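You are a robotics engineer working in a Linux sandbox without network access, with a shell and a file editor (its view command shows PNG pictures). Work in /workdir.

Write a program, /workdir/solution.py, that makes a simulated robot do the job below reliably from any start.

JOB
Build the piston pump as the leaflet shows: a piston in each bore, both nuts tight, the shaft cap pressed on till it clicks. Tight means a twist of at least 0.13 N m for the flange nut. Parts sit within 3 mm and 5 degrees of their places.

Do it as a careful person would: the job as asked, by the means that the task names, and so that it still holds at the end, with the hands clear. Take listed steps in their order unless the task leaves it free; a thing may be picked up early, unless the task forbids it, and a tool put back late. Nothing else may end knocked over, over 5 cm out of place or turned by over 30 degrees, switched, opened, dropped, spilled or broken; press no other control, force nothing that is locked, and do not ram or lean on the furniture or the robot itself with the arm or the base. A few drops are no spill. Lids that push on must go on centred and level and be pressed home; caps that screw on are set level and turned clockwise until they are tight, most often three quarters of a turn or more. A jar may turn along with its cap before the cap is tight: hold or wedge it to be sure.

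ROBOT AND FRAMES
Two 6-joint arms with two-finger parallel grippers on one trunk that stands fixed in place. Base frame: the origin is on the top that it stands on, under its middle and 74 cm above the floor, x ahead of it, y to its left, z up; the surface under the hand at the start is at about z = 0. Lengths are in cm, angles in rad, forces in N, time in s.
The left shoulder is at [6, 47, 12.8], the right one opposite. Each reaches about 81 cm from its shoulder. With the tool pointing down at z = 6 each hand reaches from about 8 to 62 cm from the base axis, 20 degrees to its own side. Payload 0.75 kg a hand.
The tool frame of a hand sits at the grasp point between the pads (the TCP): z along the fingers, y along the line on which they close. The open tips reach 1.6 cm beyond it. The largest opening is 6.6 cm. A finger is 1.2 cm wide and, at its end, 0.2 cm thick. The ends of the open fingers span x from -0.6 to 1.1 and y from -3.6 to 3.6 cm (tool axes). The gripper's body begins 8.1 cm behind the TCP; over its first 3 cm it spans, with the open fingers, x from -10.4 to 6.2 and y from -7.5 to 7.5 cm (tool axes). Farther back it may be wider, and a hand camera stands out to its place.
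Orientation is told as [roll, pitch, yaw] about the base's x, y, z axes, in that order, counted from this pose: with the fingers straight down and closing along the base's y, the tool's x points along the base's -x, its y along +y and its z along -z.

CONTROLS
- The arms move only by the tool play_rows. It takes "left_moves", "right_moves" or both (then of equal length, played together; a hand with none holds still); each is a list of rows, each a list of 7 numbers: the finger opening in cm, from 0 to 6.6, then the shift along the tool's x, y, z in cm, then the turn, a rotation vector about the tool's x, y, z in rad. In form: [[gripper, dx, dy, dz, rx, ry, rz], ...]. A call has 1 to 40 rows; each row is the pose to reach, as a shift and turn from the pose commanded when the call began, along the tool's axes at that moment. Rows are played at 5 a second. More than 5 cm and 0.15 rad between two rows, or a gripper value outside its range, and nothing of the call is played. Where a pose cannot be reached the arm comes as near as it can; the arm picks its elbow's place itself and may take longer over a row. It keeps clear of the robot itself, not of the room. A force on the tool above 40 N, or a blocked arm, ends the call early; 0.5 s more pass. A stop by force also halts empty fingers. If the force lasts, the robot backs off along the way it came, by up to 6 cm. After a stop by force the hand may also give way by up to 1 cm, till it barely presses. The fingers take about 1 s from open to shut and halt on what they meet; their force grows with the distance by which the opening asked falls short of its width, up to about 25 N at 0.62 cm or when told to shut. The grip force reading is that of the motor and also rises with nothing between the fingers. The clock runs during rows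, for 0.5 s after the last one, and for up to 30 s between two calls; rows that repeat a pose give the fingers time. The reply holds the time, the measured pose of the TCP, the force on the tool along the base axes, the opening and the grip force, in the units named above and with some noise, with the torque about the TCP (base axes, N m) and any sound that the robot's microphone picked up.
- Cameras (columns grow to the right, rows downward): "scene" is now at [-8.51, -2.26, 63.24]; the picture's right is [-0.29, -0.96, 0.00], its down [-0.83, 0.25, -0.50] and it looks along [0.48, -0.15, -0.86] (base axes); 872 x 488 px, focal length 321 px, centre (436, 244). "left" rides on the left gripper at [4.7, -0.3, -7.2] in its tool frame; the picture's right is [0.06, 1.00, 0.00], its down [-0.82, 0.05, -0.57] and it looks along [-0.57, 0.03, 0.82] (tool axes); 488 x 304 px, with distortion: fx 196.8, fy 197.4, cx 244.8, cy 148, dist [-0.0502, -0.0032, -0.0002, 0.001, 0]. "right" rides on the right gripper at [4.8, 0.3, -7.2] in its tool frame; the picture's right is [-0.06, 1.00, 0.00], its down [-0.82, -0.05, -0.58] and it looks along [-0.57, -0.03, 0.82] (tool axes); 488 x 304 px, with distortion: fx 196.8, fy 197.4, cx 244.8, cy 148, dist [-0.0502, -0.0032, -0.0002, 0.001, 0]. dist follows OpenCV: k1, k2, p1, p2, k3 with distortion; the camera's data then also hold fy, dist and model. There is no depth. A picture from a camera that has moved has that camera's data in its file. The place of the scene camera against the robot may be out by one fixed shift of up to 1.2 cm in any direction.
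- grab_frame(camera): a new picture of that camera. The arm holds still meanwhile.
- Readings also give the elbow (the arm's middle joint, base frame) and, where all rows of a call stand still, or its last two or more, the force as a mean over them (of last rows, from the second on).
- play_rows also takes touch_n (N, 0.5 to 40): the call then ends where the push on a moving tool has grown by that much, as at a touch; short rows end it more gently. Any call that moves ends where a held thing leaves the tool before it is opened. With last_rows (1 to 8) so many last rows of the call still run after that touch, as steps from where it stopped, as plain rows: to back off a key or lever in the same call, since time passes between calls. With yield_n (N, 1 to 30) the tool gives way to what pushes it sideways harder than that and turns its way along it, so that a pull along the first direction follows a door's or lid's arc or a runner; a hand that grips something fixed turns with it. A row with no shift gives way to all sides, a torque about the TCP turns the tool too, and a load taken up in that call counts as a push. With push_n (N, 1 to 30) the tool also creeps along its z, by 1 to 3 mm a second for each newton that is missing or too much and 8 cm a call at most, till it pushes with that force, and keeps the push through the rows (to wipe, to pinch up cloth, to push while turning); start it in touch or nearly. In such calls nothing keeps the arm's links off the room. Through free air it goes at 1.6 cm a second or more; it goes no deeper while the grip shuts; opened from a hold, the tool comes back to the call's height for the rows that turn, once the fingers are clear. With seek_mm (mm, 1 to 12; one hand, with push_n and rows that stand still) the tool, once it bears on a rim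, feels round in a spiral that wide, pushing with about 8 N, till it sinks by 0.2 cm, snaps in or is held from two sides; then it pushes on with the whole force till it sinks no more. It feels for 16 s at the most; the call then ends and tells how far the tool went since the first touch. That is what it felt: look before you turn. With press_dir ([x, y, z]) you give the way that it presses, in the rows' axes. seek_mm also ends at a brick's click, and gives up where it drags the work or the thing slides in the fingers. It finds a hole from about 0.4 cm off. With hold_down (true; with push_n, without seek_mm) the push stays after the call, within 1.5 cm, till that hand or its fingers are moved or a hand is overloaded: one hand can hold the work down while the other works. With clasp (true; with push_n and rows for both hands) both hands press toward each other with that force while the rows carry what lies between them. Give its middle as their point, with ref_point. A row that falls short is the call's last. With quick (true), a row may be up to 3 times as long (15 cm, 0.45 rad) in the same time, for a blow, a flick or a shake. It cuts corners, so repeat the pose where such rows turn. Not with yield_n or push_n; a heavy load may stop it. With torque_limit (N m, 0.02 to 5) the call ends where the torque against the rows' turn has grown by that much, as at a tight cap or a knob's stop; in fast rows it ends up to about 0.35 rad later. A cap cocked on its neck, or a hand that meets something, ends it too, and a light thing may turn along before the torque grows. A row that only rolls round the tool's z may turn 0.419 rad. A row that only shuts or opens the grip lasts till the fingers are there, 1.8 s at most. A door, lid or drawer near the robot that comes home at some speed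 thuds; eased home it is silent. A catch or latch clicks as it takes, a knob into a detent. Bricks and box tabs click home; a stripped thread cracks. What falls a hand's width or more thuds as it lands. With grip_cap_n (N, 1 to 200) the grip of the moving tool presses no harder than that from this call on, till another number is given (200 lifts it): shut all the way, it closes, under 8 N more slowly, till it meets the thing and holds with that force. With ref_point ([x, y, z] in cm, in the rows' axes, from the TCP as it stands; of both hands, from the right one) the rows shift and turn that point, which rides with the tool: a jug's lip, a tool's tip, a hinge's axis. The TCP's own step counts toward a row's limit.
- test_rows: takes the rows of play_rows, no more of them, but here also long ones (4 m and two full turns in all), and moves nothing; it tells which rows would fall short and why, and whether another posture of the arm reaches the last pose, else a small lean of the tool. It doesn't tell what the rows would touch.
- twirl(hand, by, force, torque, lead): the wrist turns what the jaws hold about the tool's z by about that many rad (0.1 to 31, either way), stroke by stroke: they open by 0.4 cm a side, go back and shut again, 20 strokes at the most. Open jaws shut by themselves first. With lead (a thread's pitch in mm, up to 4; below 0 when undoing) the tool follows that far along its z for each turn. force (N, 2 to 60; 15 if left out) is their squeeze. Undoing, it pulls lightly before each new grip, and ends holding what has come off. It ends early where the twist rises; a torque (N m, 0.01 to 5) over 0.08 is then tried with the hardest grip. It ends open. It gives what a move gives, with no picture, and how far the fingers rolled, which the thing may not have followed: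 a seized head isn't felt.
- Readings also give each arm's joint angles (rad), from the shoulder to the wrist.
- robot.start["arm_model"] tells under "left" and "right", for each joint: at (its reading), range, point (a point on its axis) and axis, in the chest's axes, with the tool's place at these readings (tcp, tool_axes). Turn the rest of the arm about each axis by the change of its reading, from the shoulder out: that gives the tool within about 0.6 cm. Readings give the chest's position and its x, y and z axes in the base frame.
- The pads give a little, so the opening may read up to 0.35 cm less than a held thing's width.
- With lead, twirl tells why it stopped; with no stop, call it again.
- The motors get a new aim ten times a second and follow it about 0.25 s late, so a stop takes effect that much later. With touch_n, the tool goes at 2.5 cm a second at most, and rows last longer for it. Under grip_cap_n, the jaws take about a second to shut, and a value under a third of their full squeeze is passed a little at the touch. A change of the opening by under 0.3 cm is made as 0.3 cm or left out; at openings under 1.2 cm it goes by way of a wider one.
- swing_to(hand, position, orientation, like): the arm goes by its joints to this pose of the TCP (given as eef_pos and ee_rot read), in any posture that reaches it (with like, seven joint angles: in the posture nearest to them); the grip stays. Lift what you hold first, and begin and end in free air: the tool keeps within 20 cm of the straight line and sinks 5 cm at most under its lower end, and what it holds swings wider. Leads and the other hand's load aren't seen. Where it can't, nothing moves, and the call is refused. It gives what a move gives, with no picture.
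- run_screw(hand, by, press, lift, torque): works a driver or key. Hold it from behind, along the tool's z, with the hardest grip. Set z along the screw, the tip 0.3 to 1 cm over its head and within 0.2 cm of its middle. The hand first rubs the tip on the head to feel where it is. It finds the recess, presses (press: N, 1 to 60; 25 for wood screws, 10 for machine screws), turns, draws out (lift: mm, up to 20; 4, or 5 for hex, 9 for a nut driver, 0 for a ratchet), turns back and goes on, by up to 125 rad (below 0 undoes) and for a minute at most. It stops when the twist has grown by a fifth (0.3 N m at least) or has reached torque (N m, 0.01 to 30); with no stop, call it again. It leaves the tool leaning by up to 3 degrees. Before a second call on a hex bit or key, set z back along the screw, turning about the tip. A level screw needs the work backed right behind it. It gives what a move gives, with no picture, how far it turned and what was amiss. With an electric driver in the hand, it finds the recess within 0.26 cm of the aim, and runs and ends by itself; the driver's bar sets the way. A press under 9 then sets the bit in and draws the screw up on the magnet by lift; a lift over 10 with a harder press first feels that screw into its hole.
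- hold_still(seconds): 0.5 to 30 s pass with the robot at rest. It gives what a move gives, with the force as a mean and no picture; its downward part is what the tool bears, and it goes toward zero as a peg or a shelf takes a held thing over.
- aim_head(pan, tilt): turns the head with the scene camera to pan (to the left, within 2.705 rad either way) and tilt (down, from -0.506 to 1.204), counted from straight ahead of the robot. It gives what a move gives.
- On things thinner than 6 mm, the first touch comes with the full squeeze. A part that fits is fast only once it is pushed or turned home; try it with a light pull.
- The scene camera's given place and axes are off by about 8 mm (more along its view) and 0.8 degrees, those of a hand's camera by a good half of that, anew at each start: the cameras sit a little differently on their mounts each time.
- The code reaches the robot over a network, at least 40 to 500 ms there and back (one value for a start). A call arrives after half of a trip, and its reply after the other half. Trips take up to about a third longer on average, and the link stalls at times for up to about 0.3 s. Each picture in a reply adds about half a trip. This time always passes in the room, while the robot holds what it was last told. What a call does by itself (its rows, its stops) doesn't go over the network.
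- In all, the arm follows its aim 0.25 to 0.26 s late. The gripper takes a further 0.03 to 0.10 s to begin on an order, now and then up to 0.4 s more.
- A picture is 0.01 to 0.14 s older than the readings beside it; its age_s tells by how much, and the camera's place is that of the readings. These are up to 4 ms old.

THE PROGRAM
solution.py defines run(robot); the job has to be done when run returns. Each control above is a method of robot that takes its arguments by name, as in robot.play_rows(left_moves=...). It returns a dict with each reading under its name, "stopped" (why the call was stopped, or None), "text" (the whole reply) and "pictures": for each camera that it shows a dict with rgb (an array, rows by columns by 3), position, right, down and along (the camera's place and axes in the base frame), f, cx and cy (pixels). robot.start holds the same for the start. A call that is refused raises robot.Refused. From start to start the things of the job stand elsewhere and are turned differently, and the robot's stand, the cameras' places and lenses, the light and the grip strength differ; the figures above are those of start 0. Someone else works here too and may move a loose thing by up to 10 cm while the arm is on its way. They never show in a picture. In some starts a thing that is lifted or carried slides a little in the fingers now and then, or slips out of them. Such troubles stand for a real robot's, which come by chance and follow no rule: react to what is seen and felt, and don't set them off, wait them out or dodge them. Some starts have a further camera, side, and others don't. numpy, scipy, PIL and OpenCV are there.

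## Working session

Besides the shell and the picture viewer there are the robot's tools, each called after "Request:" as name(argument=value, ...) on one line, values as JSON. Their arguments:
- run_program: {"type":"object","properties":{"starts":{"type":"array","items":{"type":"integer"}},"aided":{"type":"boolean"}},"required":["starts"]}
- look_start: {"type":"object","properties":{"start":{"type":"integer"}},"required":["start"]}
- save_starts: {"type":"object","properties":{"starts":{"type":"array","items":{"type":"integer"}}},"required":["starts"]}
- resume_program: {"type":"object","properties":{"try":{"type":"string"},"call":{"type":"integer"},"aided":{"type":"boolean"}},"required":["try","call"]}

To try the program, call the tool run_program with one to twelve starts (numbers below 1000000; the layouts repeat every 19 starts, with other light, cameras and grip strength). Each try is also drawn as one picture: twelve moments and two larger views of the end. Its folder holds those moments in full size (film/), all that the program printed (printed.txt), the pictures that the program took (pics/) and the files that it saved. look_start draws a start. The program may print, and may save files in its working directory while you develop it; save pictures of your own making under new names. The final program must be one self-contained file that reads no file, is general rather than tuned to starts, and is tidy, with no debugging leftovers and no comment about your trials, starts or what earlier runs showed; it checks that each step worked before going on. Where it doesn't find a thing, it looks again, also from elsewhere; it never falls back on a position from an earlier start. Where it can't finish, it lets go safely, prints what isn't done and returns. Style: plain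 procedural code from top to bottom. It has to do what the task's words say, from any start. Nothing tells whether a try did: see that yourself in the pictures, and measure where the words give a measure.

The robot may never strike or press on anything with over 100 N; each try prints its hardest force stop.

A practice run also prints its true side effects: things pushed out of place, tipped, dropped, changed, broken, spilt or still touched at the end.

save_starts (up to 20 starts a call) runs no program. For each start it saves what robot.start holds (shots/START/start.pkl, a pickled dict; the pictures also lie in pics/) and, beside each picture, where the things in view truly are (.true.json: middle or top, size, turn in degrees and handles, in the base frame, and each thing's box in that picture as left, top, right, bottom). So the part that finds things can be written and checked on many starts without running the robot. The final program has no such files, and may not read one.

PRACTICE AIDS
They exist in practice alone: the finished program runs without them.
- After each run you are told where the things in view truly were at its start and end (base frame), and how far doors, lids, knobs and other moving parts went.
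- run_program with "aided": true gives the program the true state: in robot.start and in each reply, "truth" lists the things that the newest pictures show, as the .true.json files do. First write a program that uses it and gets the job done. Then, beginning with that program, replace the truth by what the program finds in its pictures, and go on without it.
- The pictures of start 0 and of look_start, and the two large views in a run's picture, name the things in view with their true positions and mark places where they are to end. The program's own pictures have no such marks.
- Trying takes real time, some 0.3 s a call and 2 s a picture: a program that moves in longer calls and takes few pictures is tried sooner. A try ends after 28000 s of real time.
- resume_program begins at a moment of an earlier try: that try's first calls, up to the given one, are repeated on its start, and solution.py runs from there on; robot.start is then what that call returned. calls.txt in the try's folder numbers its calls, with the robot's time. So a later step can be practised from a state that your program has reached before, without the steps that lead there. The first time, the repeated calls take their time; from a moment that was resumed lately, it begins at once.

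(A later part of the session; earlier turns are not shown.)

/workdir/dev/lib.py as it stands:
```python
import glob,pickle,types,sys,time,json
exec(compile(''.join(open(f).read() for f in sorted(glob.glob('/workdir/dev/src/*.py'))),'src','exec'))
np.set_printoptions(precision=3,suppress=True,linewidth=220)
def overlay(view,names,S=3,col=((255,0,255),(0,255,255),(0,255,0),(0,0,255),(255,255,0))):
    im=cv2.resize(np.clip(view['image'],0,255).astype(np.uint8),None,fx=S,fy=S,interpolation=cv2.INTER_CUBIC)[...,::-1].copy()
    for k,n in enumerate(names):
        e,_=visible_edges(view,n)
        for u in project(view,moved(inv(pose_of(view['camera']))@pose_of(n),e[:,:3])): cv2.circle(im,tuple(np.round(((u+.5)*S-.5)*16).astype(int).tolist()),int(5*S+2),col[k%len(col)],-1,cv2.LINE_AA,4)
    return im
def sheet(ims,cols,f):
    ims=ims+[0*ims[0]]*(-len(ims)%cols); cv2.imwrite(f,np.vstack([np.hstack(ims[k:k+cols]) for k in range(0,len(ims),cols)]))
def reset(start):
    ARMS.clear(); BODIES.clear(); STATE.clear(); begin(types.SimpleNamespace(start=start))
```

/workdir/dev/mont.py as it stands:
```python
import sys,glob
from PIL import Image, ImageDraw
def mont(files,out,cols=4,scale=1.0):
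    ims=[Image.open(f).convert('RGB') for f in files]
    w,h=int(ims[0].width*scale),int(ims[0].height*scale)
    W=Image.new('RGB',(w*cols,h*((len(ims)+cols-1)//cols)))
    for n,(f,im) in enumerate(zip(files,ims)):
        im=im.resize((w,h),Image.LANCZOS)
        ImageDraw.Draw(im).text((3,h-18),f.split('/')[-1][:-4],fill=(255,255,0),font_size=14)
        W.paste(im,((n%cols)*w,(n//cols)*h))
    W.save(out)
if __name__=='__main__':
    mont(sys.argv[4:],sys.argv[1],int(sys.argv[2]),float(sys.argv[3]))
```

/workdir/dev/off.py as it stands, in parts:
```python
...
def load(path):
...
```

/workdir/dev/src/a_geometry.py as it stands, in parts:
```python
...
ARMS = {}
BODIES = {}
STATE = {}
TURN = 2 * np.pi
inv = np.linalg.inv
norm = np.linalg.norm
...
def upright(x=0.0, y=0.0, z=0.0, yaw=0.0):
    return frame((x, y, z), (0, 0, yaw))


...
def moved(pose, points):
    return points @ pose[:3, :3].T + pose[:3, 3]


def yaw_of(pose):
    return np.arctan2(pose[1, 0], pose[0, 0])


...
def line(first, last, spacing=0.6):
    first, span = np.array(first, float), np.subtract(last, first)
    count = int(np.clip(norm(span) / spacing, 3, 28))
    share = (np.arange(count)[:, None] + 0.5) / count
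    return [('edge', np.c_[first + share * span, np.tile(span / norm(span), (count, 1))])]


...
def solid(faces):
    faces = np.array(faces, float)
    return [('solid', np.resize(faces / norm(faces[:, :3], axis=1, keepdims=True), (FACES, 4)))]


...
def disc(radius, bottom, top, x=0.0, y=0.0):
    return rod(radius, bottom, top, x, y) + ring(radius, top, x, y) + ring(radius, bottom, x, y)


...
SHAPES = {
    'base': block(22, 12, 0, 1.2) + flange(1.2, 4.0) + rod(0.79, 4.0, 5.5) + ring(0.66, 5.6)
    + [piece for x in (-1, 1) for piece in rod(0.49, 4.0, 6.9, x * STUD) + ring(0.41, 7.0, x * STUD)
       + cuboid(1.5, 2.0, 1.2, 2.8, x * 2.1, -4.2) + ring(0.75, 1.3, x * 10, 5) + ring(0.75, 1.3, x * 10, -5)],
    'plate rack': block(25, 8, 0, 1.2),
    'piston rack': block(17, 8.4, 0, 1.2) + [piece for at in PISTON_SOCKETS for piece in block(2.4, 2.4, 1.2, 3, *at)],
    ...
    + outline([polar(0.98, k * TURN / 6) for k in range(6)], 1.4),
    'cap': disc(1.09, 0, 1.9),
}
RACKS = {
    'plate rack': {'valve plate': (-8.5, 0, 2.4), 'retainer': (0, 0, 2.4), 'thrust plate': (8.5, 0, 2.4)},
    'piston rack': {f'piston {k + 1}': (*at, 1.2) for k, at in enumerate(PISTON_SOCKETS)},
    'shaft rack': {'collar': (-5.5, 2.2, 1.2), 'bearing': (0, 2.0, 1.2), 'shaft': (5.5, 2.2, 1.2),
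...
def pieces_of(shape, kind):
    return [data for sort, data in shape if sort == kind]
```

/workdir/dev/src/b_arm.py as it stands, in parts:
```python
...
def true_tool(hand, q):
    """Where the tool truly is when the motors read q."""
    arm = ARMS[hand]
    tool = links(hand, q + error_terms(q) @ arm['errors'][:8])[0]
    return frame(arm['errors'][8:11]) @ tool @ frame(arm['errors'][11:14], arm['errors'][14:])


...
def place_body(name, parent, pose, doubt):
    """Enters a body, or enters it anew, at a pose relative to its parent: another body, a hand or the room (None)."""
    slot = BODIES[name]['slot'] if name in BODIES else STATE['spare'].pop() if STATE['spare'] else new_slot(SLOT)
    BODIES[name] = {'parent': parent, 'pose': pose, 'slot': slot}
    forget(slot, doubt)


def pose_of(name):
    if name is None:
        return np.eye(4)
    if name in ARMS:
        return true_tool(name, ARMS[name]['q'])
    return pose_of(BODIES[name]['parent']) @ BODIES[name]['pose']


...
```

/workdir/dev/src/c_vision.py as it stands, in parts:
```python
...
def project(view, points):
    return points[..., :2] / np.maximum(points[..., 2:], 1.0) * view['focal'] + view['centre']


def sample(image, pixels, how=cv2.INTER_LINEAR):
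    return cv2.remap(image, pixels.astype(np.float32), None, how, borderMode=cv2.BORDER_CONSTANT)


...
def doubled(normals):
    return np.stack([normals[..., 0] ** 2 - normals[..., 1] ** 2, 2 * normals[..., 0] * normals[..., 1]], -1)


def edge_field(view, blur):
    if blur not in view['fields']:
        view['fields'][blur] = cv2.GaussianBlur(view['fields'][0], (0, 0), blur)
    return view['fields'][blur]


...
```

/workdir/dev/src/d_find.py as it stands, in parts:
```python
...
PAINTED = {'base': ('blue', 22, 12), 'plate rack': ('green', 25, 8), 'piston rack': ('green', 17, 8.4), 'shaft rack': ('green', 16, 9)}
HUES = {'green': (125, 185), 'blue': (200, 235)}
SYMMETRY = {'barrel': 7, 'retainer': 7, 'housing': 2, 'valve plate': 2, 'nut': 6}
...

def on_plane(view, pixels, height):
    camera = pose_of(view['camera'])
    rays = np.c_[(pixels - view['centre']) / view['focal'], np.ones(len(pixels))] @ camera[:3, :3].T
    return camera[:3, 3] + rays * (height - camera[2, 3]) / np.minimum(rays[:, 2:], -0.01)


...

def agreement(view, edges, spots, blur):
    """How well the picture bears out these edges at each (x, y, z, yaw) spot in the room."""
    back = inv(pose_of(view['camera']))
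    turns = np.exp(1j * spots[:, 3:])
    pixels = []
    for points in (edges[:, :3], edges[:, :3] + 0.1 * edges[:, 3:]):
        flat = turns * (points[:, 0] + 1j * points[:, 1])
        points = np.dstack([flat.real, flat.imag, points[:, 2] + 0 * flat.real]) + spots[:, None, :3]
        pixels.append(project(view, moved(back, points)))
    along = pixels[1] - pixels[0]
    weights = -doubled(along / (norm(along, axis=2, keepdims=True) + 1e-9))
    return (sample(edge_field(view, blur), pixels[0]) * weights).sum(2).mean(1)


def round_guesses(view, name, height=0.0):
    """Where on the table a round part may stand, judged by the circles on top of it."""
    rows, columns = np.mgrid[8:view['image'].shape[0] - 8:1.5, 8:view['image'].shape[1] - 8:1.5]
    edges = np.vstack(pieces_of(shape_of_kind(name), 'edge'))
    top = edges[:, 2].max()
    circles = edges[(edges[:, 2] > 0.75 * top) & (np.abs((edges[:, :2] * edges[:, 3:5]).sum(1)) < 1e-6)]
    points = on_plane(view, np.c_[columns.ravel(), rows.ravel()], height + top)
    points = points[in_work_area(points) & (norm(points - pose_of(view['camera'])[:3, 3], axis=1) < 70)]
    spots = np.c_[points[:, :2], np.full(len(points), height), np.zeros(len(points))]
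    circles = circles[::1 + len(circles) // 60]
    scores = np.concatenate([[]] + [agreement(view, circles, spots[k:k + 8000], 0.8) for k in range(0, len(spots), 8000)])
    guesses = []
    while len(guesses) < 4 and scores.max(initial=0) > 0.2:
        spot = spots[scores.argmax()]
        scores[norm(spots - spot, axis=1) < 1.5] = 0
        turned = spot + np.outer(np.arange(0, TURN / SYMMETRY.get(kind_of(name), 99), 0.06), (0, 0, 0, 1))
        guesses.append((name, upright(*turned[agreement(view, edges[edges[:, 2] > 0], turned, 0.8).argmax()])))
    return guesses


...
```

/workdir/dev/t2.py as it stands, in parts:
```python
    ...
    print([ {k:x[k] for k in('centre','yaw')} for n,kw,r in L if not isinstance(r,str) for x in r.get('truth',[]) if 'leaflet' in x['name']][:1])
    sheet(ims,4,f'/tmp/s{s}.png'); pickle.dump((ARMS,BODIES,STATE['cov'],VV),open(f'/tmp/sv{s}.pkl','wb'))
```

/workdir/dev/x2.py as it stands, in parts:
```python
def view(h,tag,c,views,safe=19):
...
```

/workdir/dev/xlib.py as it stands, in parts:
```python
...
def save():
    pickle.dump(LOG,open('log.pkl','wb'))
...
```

View /tmp/f.png

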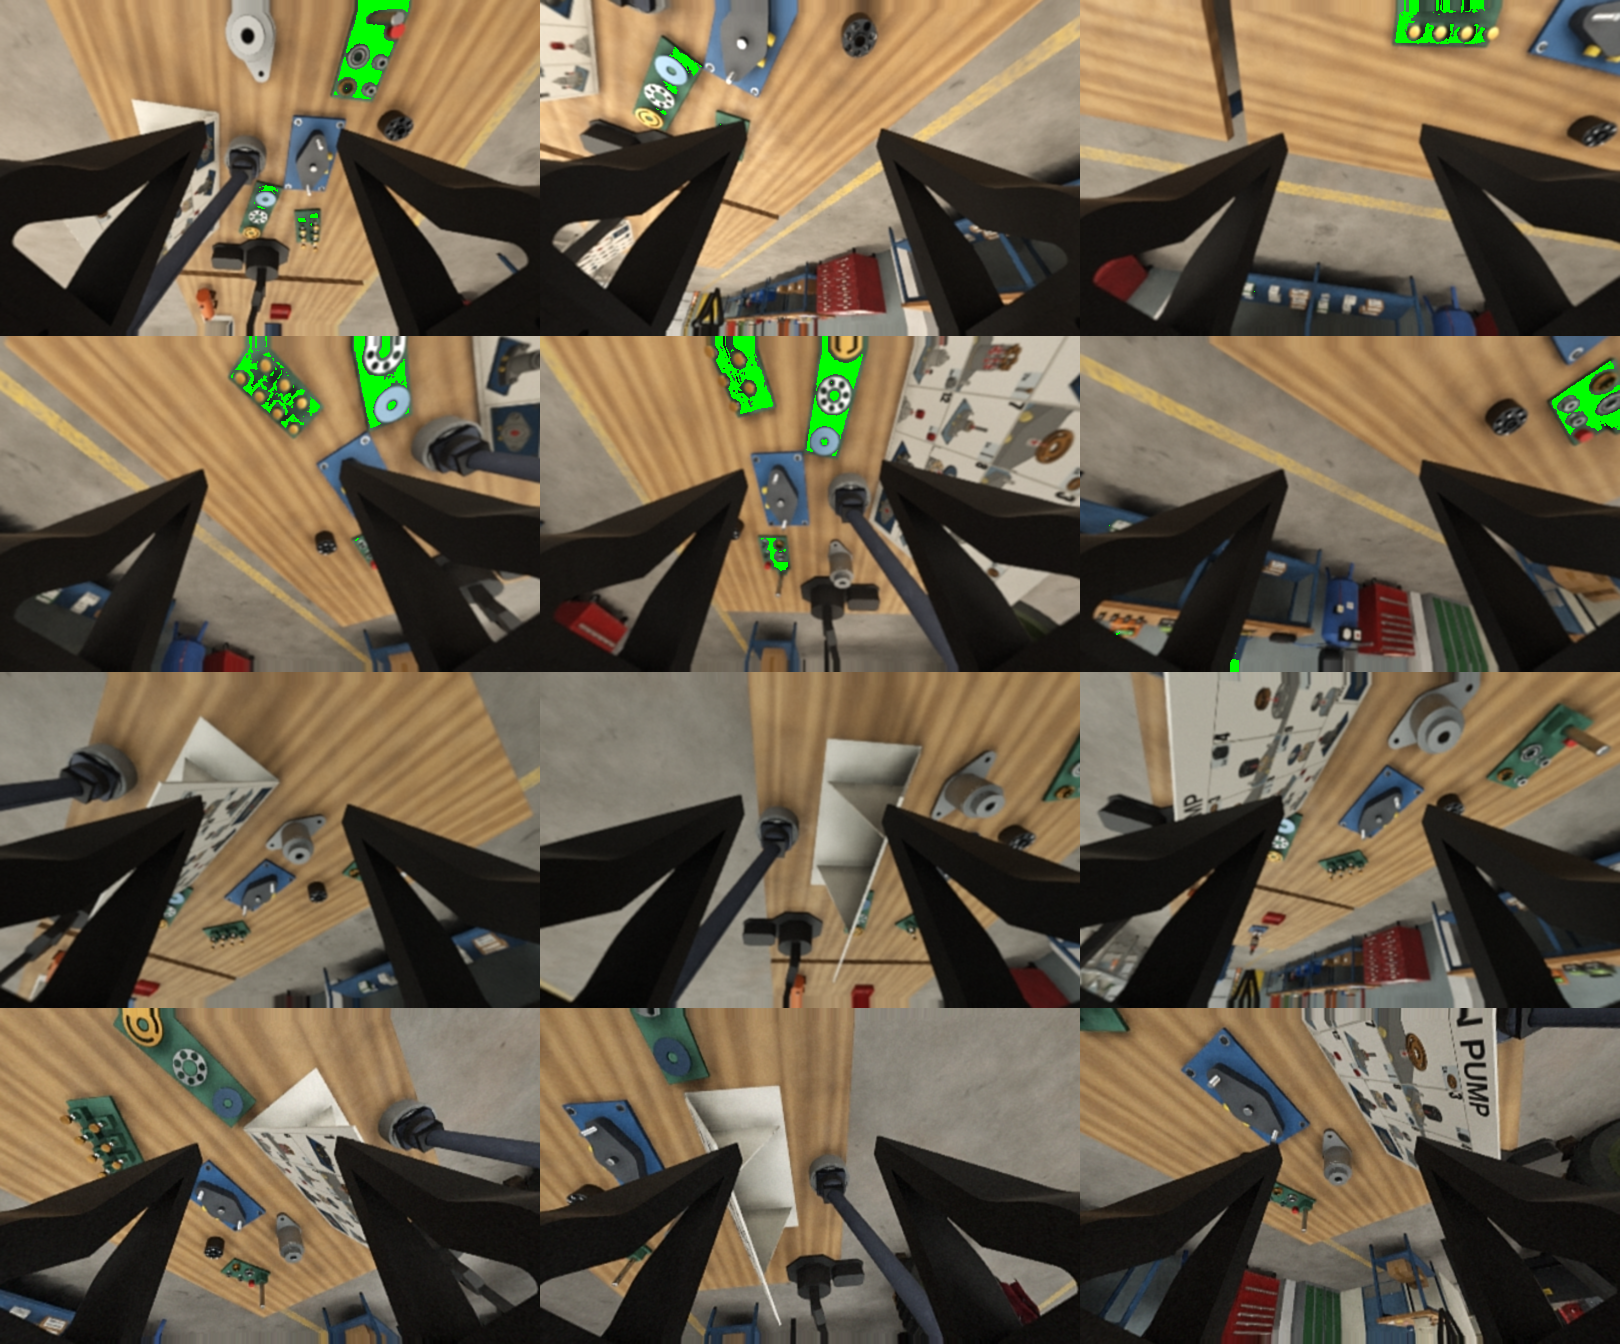

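```bash
cd /workdir/dev; sed -i "s/'green': (125, 185), 'blue': (200, 235)/'green': (80, 185), 'blue': (195, 240)/; s/(saturation > 0.3) \& (value > 35)/(saturation > 0.2) \& (value > 35)/" src/d_find.py; python3 t2.py 0 4 6 18 | grep -v "^[0-9]"; cat > t4.py <<'E'
from lib import *
def paper_map(view):
    _, saturation, value = cv2.split(cv2.cvtColor(np.maximum(view['image'], 0), cv2.COLOR_RGB2HSV))
    busy = cv2.blur((norm(view['fields'][0], axis=2) > 0.55).astype(np.float32), (13, 13))
    grey = np.clip((0.3 - cv2.GaussianBlur(saturation, (0, 0), 1.5)) / 0.06, 0, 1)
    rating = grey * np.clip(busy * 5 - 0.3, -0.3, 1) - (1 - grey)
    return cv2.GaussianBlur((rating * (value > 50) * view['valid']).astype(np.float32), (0, 0), 3)
def board(view, pts, spots):
    flat = np.exp(1j * spots[:, 3:]) * (pts[:, 0] + 1j * pts[:, 1])
    P = np.dstack([flat.real, flat.imag, pts[:, 2] + 0 * flat.real]) + spots[:, None, :3]
    c = moved(inv(pose_of(view['camera'])), P)
    return (np.concatenate([sample(view['paper'], project(view, c[k:k+30000])) for k in range(0,len(c),30000)]) * (c[..., 2] > 3)).mean(1)
ims=[]
for s in (0,4,6,18):
    A,B,C,VV=pickle.load(open(f'/tmp/sv{s}.pkl','rb')); ARMS.update(A); BODIES.clear(); BODIES.update(B); STATE['cov']=C
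    t=time.time(); b=pose_of('base')[:3,3]
    g=np.mgrid[-66:67:3,-66:67:3,0:1,0:TURN:TURN/30].reshape(4,-1).T
    f=g[:,0]*np.sin(-g[:,3])+g[:,1]*np.cos(g[:,3]); g=g[(f>12)&(np.hypot(g[:,0],g[:,1])<66)]; g[:,:2]+=b[:2]
    for v in VV: v['paper']=paper_map(v)
    def pts(lean): return np.array([(x,lean*u,26.5*u) for x in np.linspace(-19,19,6) for u in(.08,.36,.64,.92)])
    sc=0
    for v in VV: ARMS[v['hand']]['q']=v['q']; sc=sc+board(v,pts(10),g)
    best=g[sc.argmax()]; print(s,len(g),best[:2],np.degrees(best[3]),sc.max(),'%.1fs'%(time.time()-t),'base',b,np.degrees(yaw_of(pose_of('base'))))
    for lean in(7,9,10,11,12,13,15):
        E=np.vstack(pieces_of(line((-21,0,.1),(21,0,.1),1.5)+line((-21,lean,26.4),(21,lean,26.4),1.5)+line((-21,0,0),(-21,lean,26.4),1.5)+line((21,0,0),(21,lean,26.4),1.5),'edge'))
        cur=best[None]
        for sg,bl in((2.5,4),(1.2,2.5),(.6,1.5),(.3,.8)):
            G=np.repeat(cur,1200//len(cur),0); G=G+RANDOM.standard_normal(G.shape)*[sg,sg,0,sg/25]; sc=0
            for v in VV: ARMS[v['hand']]['q']=v['q']; sc=sc+agreement(v,E,G,bl)+.15*board(v,pts(lean),G)
            cur=G[np.argsort(-sc)[:12]]
        print('   ',lean,cur[0,:2],np.degrees(cur[0,3]).round(1),sc.max().round(3))
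        if lean==11: keep=cur[0],E
    for v in sorted(VV,key=lambda v:-(v['paper']>.5).sum())[:3]:
        ARMS[v['hand']]['q']=v['q']; im=np.clip(v['image'],0,255).astype(np.uint8)[...,::-1].copy()
        for u in project(v,moved(inv(pose_of(v['camera']))@upright(*keep[0]),keep[1][:,:3])): cv2.circle(im,tuple(np.clip(u,-999,999).astype(int).tolist()),2,(255,0,255),-1)
        ims.append(im)
sheet(ims,3,'/tmp/f.png')
E
python3 t4.py
```

```text
   base [22.8  0.3  0. ] -90   plate rack [41.  24.2  0. ] -98   piston rack [ 5.  20.6  0. ] -106   shaft rack [ 16.5 -26.1   0. ] -91   barrel [  8.7 -13.5  -0. ] 12   housing [ 30.7 -31.6  -0. ] 81   valve plate [42.3 32.6  2.4] -98   shaft [ 18.5 -31.6   1.2] -91   piston 1 [ 4.7 26.9  1.2] -106
   left [ 1.  -0.3  0.3 -1.3  2.4  0.6  0.  -0. ] [0.11  0.448 0.265]
   right [ 0.8  0.4 -0.6 -1.2  0.6  2.4  0.2 -0. ] [-0.34   0.102  0.108]
[]
   base [16.8 -0.3  0. ] 89   plate rack [  3.6 -22.3   0. ] 76   piston rack [ 20.6 -28.4   0. ] 100   shaft rack [23.2 23.3  0. ] 87   barrel [33.5 10.5 -0. ] 45   housing [ 1.8 25.8  0. ] 104   valve plate [  1.6 -30.5   2.4] 76   shaft [21.3 28.9  1.2] 87   piston 1 [ 23.6 -34.    1.2] 100
   left [-0.1  0.3 -0.  -1.2 -1.  -0.5 -0.3  0. ] [0.45  0.149 0.661]
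   right [ 0.7  0.4  0.2 -3.  -0.7  0.  -0.3  0. ] [-0.287 -0.27   0.316]
[]
   base [ 46.1 -10.4   0. ] 90   plate rack [ 27.5 -36.7   0. ] 96   piston rack [ 51.8 -38.3   0. ] 57   shaft rack [64.6 19.4 -0. ] 103   barrel [61.1  0.8 -0. ] 19   housing [40.3 12.4  0. ] 71   valve plate [ 28.4 -45.1   2.4] 96   shaft [61.2 24.2  1.2] 103   piston 1 [ 50.2 -44.5   1.2] 57
   left [-0.8  0.2  0.3  1.  -1.5 -0.8 -0.5  0.1] [-0.628 -0.009  0.43 ]
   right [-1.5 -0.2 -0.1  4.9  2.1  0.6 -0.1 -0. ] [ 0.21  -0.953  0.167]
[]
   base [18.4 -2.6  0. ] 135   plate rack [ 29.3 -26.   -0. ] 118   piston rack [39. -4.  0.] 154   barrel [27.4 13.4 -0. ] 30   housing [-8.5 14.4 -0. ] 166   valve plate [ 33.2 -33.6   2.4] 118   piston 1 [45.3 -4.8  1.2] 154
   left [ 0.2  0.1  0.1  0.6 -0.5  2.1 -0.1  0. ] [-0.484  0.086  0.295]
   right [-0.9 -0.3  0.1  4.3  1.5  0.9  0.1  0. ] [ 0.594 -0.672  0.225]
[]
0 17427 [52.775  0.251] 263.99999999999994 6.3352547 0.4s base [22.775  0.251  0.01 ] -89.79802962786353
    7 [51.103  1.948] 264.5 3.443
    9 [51.109  1.952] 264.9 3.747
    10 [51.043  1.954] 264.9 3.674
    11 [51.081  1.935] 264.9 3.567
    12 [51.127  1.957] 264.7 3.699
    13 [51.132  2.003] 264.6 4.045
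    15 [51.038  1.989] 264.7 5.081
4 17427 [-7.19  -6.287] 83.99999999999999 1.2507725 0.3s base [16.81  -0.287  0.003] 89.44939710216006
    7 [-8.297 -9.939] 84.5 1.157
    9 [-8.202 -9.502] 84.2 1.294
    10 [-8.147 -8.903] 84.4 1.36
    11 [-8.117 -8.504] 84.4 1.298
    12 [-8.115 -8.529] 84.6 1.277
    13 [ -8.262 -10.428] 84.7 1.268
    15 [ -8.256 -10.456] 84.6 1.205
6 17427 [25.08   1.565] 96.0 3.9315298 0.3s base [ 46.08  -10.435   0.019] 89.55020440085225
    7 [28.446 -0.35 ] 90.1 2.632
    9 [28.395 -0.088] 90.3 2.854
    10 [28.433 -0.027] 90.3 2.945
    11 [28.355 -0.297] 90.4 2.918
    12 [28.439 -1.818] 90.2 3.027
    13 [28.394 -1.021] 90.1 3.264
    15 [28.414 -0.813] 90.0 4.325
18 17427 [ -8.556 -32.587] 72.0 1.6599786 0.3s base [18.444 -2.587  0.005] 135.33540799883724
    7 [-13.335 -32.124] 61.4 1.13
    9 [-12.395 -32.723] 60.5 0.939
    10 [-12.841 -32.273] 60.6 0.804
    11 [-13.136 -31.417] 62.8 0.73
    12 [-12.987 -31.641] 61.8 0.805
    13 [ -9.571 -37.113] 53.0 0.882
    15 [-13.607 -31.519] 59.6 0.7
```

View /tmp/f.png

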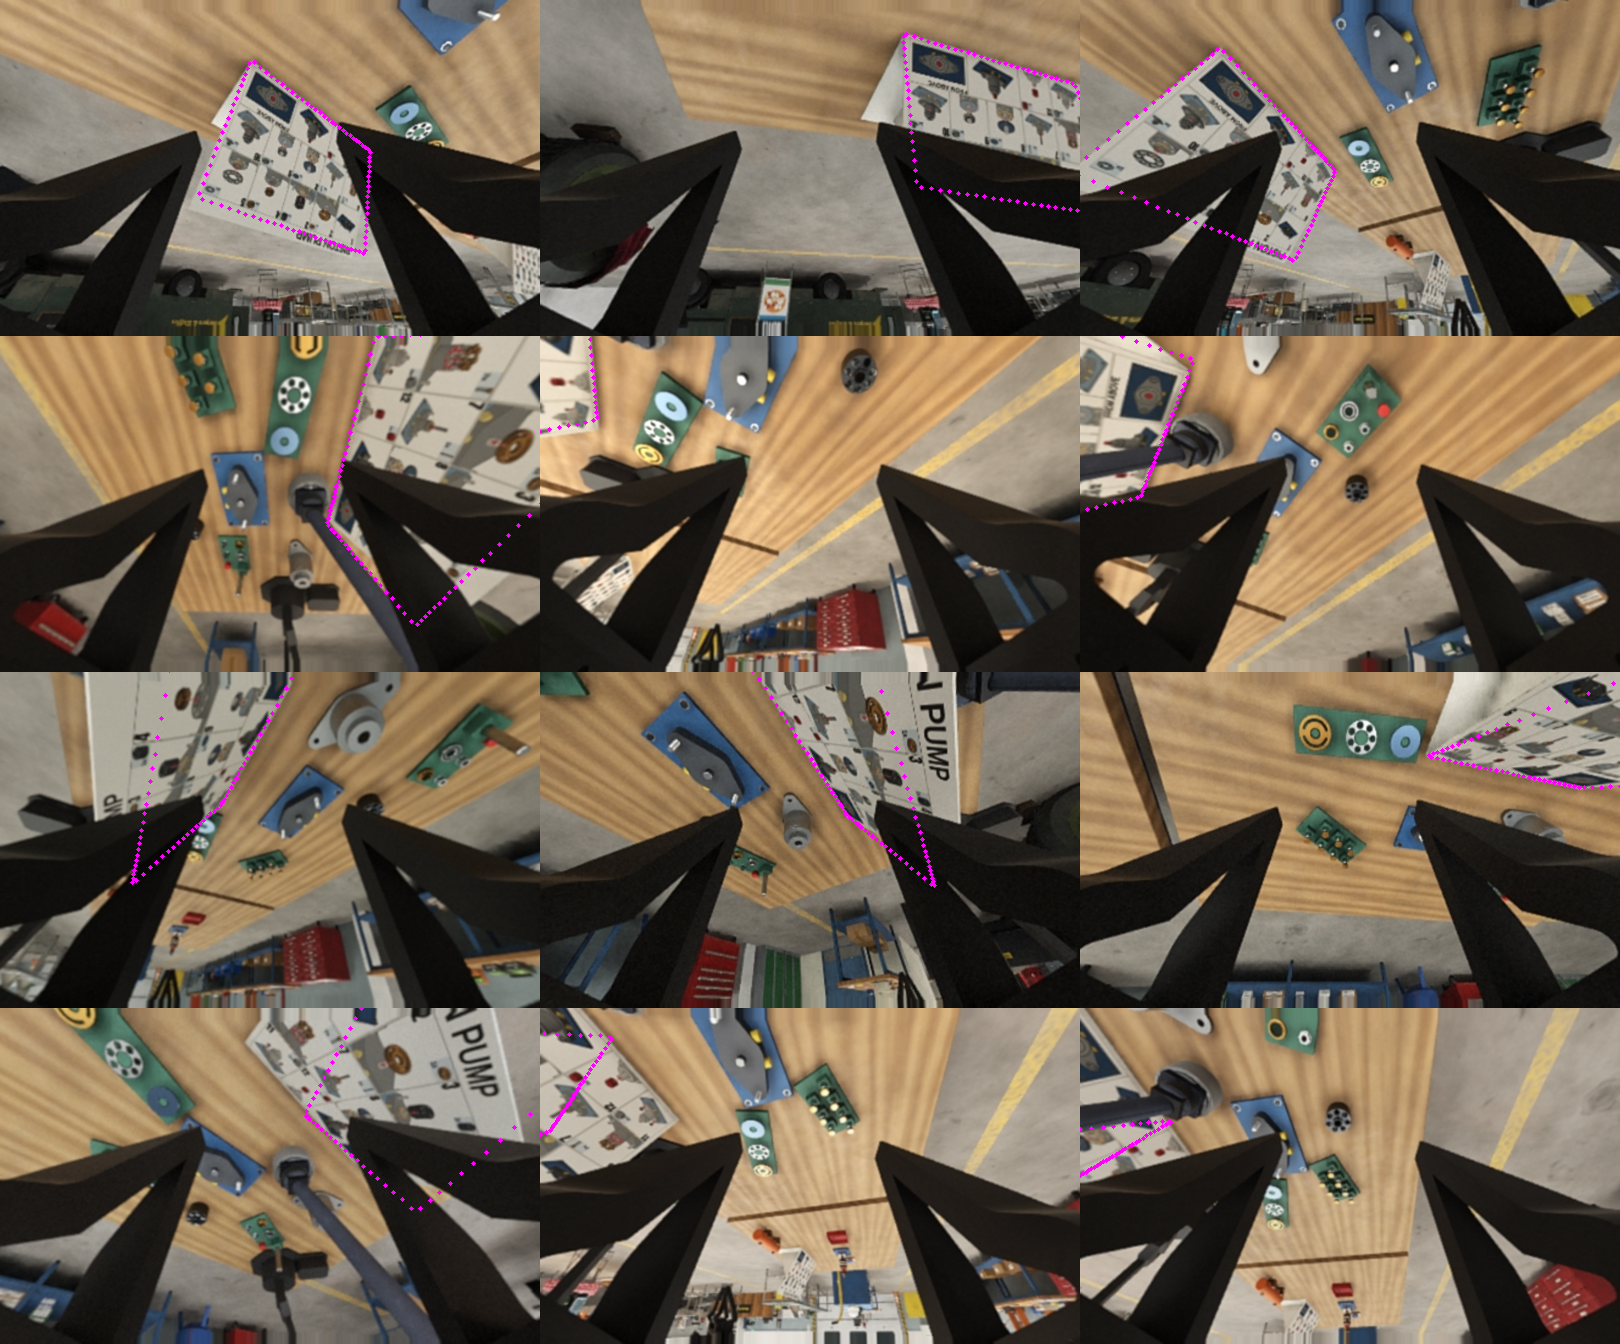

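```bash
cd /workdir/dev; python3 - <<'E'
p='src/a_geometry.py'; s=open(p).read()
s=s.replace("""    'cap': disc(1.09, 0, 1.9),
""","""    'cap': disc(1.09, 0, 1.9),
    'leaflet': [piece for x in (-21, 21) for piece in line((x, 0, 0), (x, 15.3, 26.4), 1.5)]
    + line((-21, 0, 0.1), (21, 0, 0.1), 1.5) + line((-21, 15.3, 26.4), (21, 15.3, 26.4), 1.5)
    + solid([(1, 0, 0, 21), (-1, 0, 0, 21), (0, 0, -1, 0), (0, 0, 1, 26.5), (0, -26.4, 15.3, 0), (0, 26.5, 3.7, 511)]),
""")
open(p,'w').write(s)
p='src/d_find.py'; s=open(p).read()
old=s[s.index("def agreement("):s.index("def round_guesses")]
new='''def seen_at(view, points, spots):
    """A body's points in the camera's frame, for each (x, y, z, yaw) spot in the room at which it may stand."""
    flat = np.exp(1j * spots[:, 3:]) * (points[:, 0] + 1j * points[:, 1])
    return moved(inv(pose_of(view['camera'])), np.dstack([flat.real, flat.imag, points[:, 2] + 0 * flat.real]) + spots[:, None, :3])


def agreement(view, edges, spots, blur):
    """How well the picture bears out these edges at each spot."""
    points = seen_at(view, edges[:, :3], spots)
    pixels = project(view, points)
    along = project(view, seen_at(view, edges[:, :3] + 0.1 * edges[:, 3:], spots)) - pixels
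    weights = -doubled(along / (norm(along, axis=2, keepdims=True) + 1e-9))
    return ((sample(edge_field(view, blur), pixels) * weights).sum(2) * (points[..., 2] > 2)).mean(1)


'''
s=s.replace(old,new)
s+='''def print_map(view):
    """Positive where the picture shows printed paper, negative on bare floor and on colours."""
    _, saturation, value = cv2.split(cv2.cvtColor(np.maximum(view['image'], 0), cv2.COLOR_RGB2HSV))
    busy = cv2.blur((norm(view['fields'][0], axis=2) > 0.55).astype(np.float32), (13, 13))
    grey = np.clip((0.32 - cv2.GaussianBlur(saturation, (0, 0), 1.5)) / 0.06, 0, 1)
    rating = grey * np.clip(busy * 5 - 0.2, -0.2, 1) - (1 - grey)
    return cv2.GaussianBlur((rating * (value > 50) * view['valid']).astype(np.float32), (0, 0), 3)


def find_leaflet(views):
    """Finds the leaflet's stand, so that the arms can keep clear of it. It faces the pump's base."""
    base = pose_of('base')
    spots = np.mgrid[-66:67:3, -66:67:3, 0:1, 0:TURN:TURN / 30].reshape(4, -1).T
    behind = spots[:, 1] * np.cos(spots[:, 3]) - spots[:, 0] * np.sin(spots[:, 3])
    spots = spots[(behind > 12) & (behind > 0.5 * norm(spots[:, :2], axis=1)) & (norm(spots[:, :2], axis=1) < 66)]
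    spots[:, :2] += base[:2, 3]
    face = np.array([(x, 15.3 * up, 26.4 * up) for x in np.linspace(-19, 19, 6) for up in (0.08, 0.36, 0.64, 0.92)])
    edges = np.vstack(pieces_of(SHAPES['leaflet'], 'edge'))
    maps = [print_map(view) for view in views]
    now = {hand: arm['q'] for hand, arm in ARMS.items()}
    for blur, keep, scatter in ((0, 100, 2.0), (4, 60, 1.2), (2.5, 20, 0.6), (1.5, 10, 0.3), (0.8, 1, 0)):
        scores = 0
        for view, printed in zip(views, maps):
            ARMS[view['hand']]['q'] = view['q']
            points = seen_at(view, face, spots)
            scores += (sample(printed, project(view, points)) * (points[..., 2] > 2)).mean(1) * (0.1 * blur or 1)
            scores += agreement(view, edges, spots, blur) if blur else 0
        spots = np.repeat(spots[np.argsort(-scores)[:keep]], 2000 // keep, 0)
        spots += RANDOM.standard_normal(spots.shape) * (1, 1, 0, 0.04) * scatter
    for hand, arm in ARMS.items():
        arm['q'] = now[hand]
    if scores.max() > 0.4:
        place_body('leaflet', 'base', inv(base) @ upright(*spots[0]), np.full(6, 1e-4))
    return scores.max() > 0.4


def yellowness(view, name, points):
    pixels = project(view, moved(inv(pose_of(view['camera'])) @ pose_of(name), np.array(points, float)))
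    red, green, blue = sample(view['image'], pixels[None])[0].T
    return np.mean(np.minimum(red, green) - blue)


'''
open(p,'w').write(s)
E
cat > t4.py <<'E'
from lib import *
ims=[]
for s in (0,4,6,18):
    A,B,C,VV=pickle.load(open(f'/tmp/sv{s}.pkl','rb')); ARMS.update(A); BODIES.clear(); BODIES.update(B); STATE.update(cov=C,spare=[])
    t=time.time(); print(find_leaflet(VV),pose_of('leaflet')[:3,3],np.degrees(yaw_of(pose_of('leaflet'))),time.time()-t)
    for v in sorted(VV,key=lambda v:-(print_map(v)>.5).sum())[:2]:
        ARMS[v['hand']]['q']=v['q']; ims.append(overlay(v,['leaflet'],1))
sheet(ims,4,'/tmp/f.png')
E
python3 t4.py; ls ../runs/003_start0/pics | head -30; python3 - <<'E'
import sys; sys.path.insert(0,'.')
from PIL import Image
im=Image.open('/workdir/start0/pics/000_scene.png').crop((220,20,440,185)).resize((1320,990),Image.LANCZOS); im.save('/tmp/c.png')
E
```

```text
True [51.026  2.069 -0.   ] -95.60896363431284 1.532214879989624
True [55.311 10.815 -0.   ] -90.92099158038526 1.5086684226989746
True [28.542 -0.723  0.   ] 89.91785362916809 1.4420838356018066
True [63.852  6.789 -0.   ] -44.89006258579309 1.445732831954956
000_left.json
000_left.png
000_right.json
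000_right.png
000_scene.json
000_scene.png
002_right.json
002_right.png
005_right.json
005_right.png
007_right.json
007_right.png
009_right.json
009_right.png
012_right.json
012_right.png
014_right.json
014_right.png
017_right.json
017_right.png
019_right.json
019_right.png
022_right.json
022_right.png
024_right.json
024_right.png
027_right.json
027_right.png
029_right.json
029_right.png
```

View /tmp/f.png

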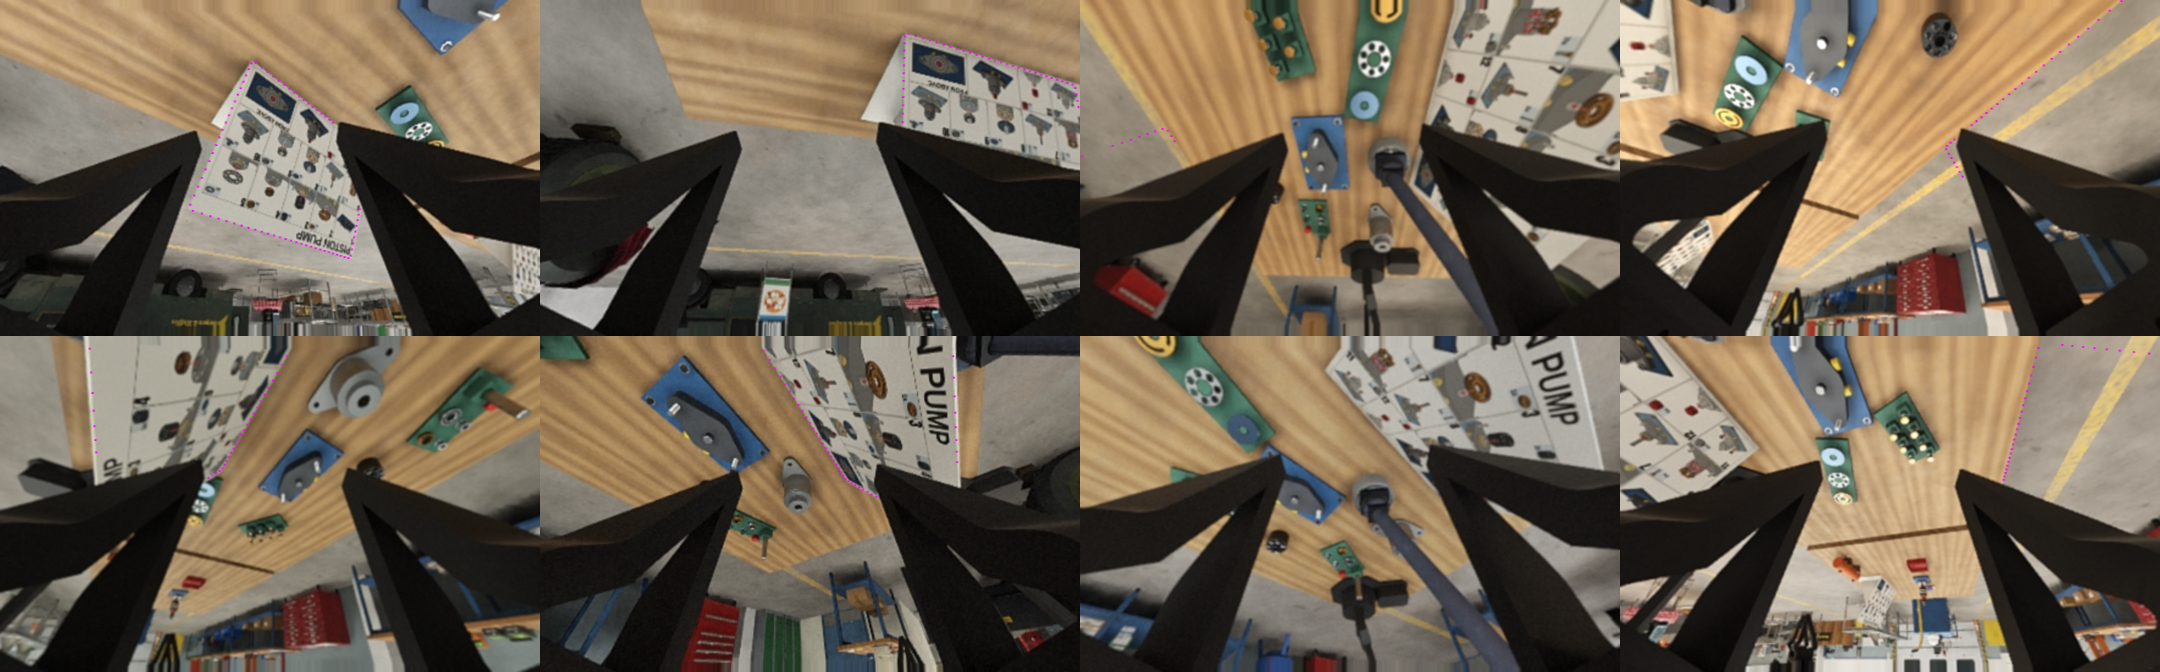

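```bash
cd /workdir/dev; python3 - <<'E'
p='src/d_find.py'; s=open(p).read()
old=s[s.index("    spots = np.mgrid[-66"):s.index("    face = np.array")]
s=s.replace(old,"""    spots = np.mgrid[-45:46:2.5, 10:61:2.5, 0:1, -0.8:0.81:0.1].reshape(4, -1).T
    spots = np.c_[moved(base, spots[:, :3]), spots[:, 3] + yaw_of(base)]
""")
s=s.replace(".mean(1) * (0.1 * blur or 1)",".mean(1)").replace("scores += agreement(view, edges, spots, blur) if blur else 0","scores += 1.5 * agreement(view, edges, spots, blur) if blur else 0")
s=s.replace("It faces the pump's base.","It stands behind the pump's base.")
s=s.replace("""    now = {hand: arm['q'] for hand, arm in ARMS.items()}
""","").replace("""    for hand, arm in ARMS.items():
        arm['q'] = now[hand]
""","").replace("""            ARMS[view['hand']]['q'] = view['q']
""","")
s=s.replace("return moved(inv(pose_of(view['camera'])), np.dstack(","return moved(inv(camera_of(view)), np.dstack(")
s=s.replace("def on_plane(view","""def camera_of(view):
    return true_tool(view['hand'], view['q']) @ BODIES[view['camera']]['pose']


def on_plane(view""")
s=s[:s.index("def yellowness")]+'''def face_base(views):
    """The base's outline is the same either way round. Its yellow ports tell its front."""
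    ports = np.array([(x, y, 2.4) for x in (-2.1, 2.1) for y in (-4.9, -4.5, -4.1)])
    front = 0
    for view in views:
        for side in (1, -1):
            points = moved(inv(camera_of(view)) @ pose_of('base'), ports * (1, side, 1))
            red, green, blue = sample(view['image'], project(view, points)[None])[0].T
            front += side * np.sum(np.maximum(2 * green - red - blue - 25, 0) * (red > green) * (points[:, 2] > 2))
    if front < 0:
        slot, signs = BODIES['base']['slot'], np.array([-1, -1, 1, -1, -1, 1])
        BODIES['base']['pose'] = BODIES['base']['pose'] @ upright(yaw=np.pi)
        STATE['cov'][slot, :] *= signs[:, None]
        STATE['cov'][:, slot] *= signs


'''
open(p,'w').write(s)
E
sed -i 's/t=time.time(); print(find_leaflet/BODIES["base"]["pose"]=BODIES["base"]["pose"]@upright(yaw=np.pi*(s%4==2)); face_base(VV); t=time.time(); print(np.degrees(yaw_of(pose_of("base"))),find_leaflet/' t4.py; python3 t4.py
python3 mont.py /tmp/c.png 2 2 $(ls ../runs/003_start0/pics/*_right.png | sed -n '2,5p')
```

```text
-89.79802962786353 True [50.99   2.002  0.025] -95.53837957718841 1.583146333694458
89.44939710216006 True [-8.172 -9.34  -0.   ] 85.03677226722237 1.5468132495880127
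89.55020440085222 True [28.546 -0.845  0.024] 90.08180886130275 1.4503650665283203
135.3354079988372 True [ -5.647 -11.541   0.005] 131.42306760538048 1.5002975463867188
```

View /tmp/c.png

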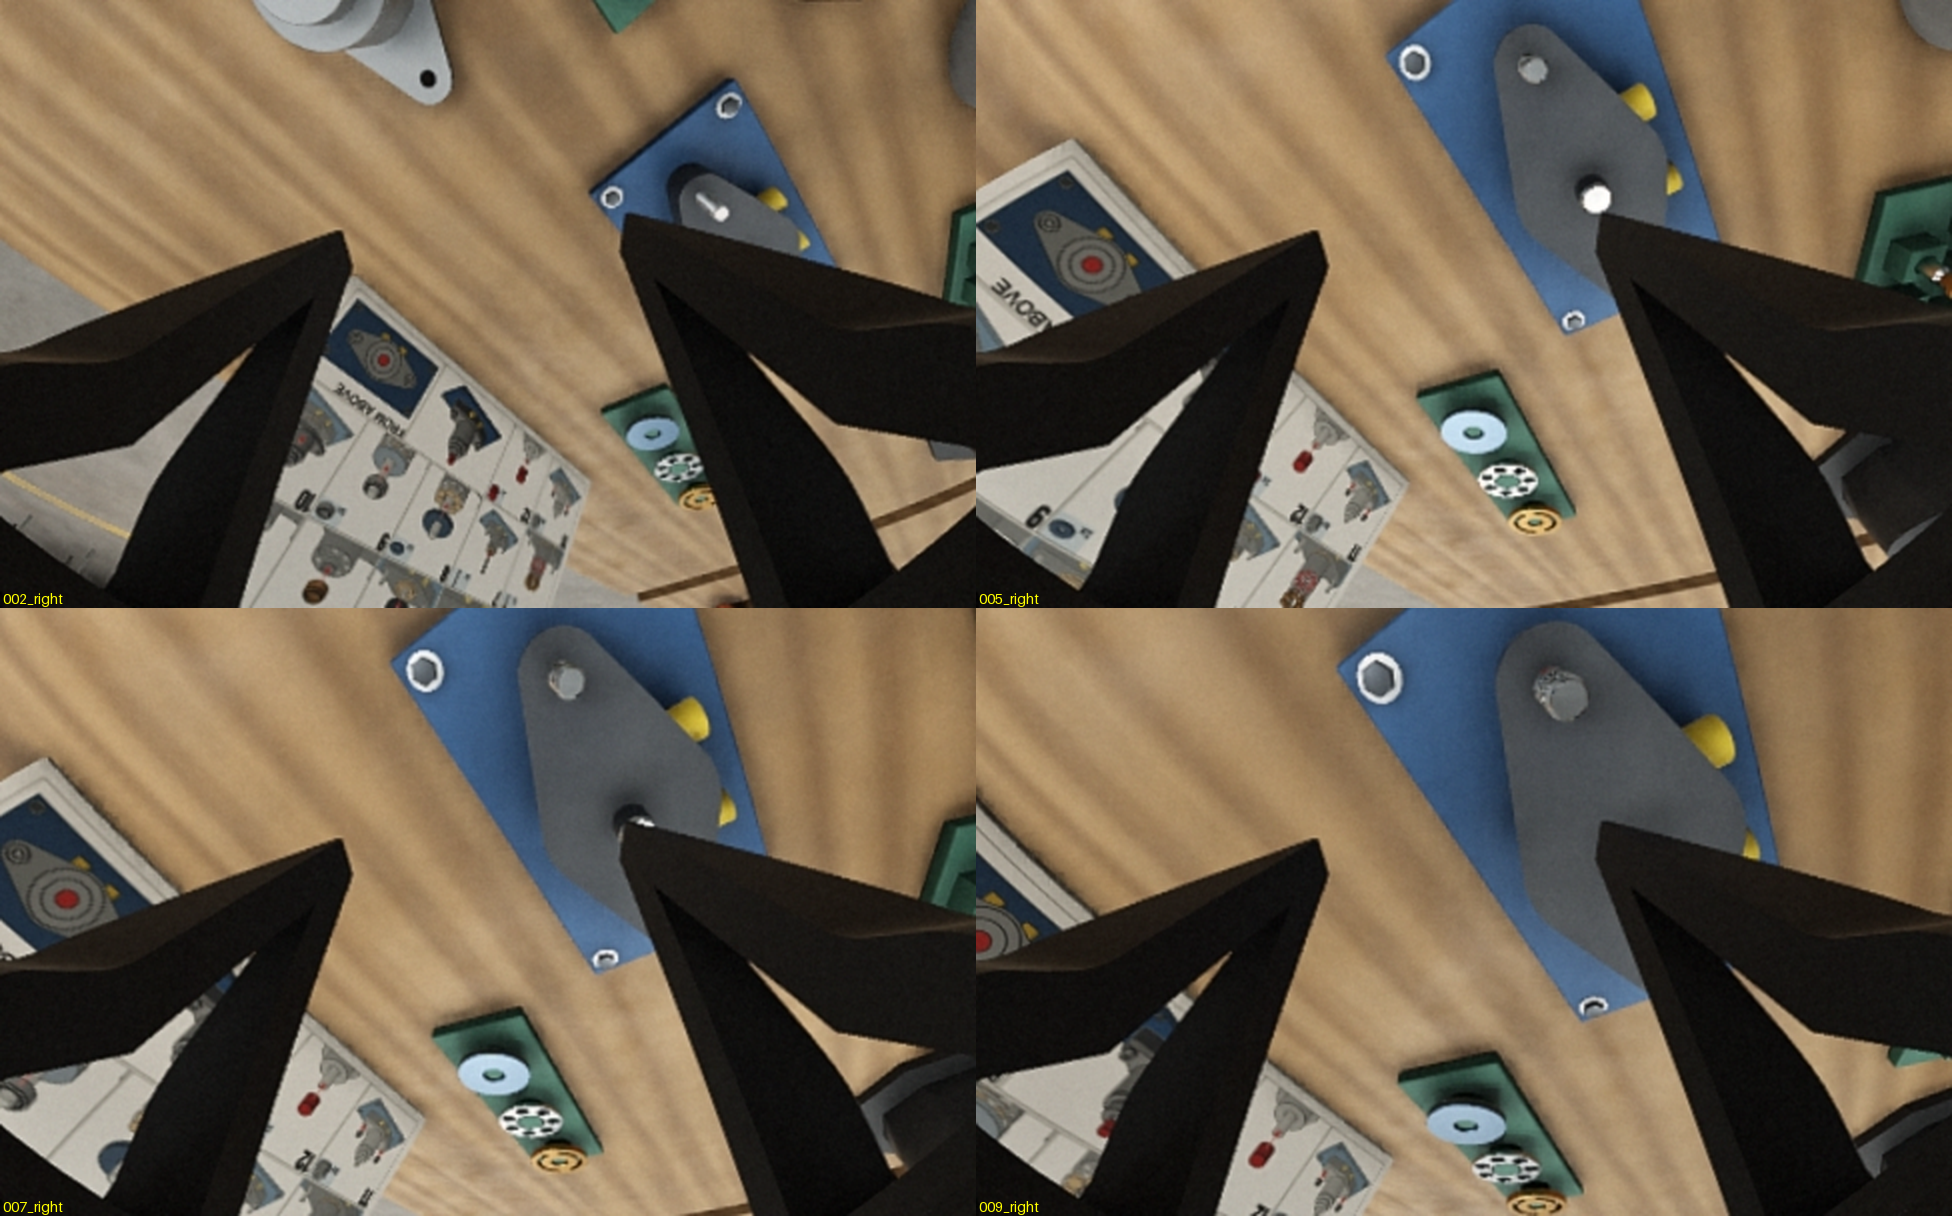

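```bash
cd /workdir/dev; cat > t5.py <<'E'
from lib import *
ims=[]
for s,ks in ((6,(3,9)),(4,(8,)),(18,(8,))):
    A,B,C,VV=pickle.load(open(f'/tmp/sv{s}.pkl','rb')); ARMS.update(A); BODIES.clear(); BODIES.update(B); STATE.update(cov=C,spare=[])
    find_leaflet(VV)
    u,x=np.mgrid[1:0.25:540j,-21:21:1000j]; P=np.dstack([x,15.3*u,26.4*u])
    for k in ks:
        v=VV[k]; ims.append(np.clip(sample(v['image'],project(v,moved(inv(camera_of(v))@pose_of('leaflet'),P)),cv2.INTER_CUBIC)*1.2,0,255).astype(np.uint8)[...,::-1])
sheet(ims,2,'/tmp/f.png')
E
python3 t5.py
```

```text
(no output)
```

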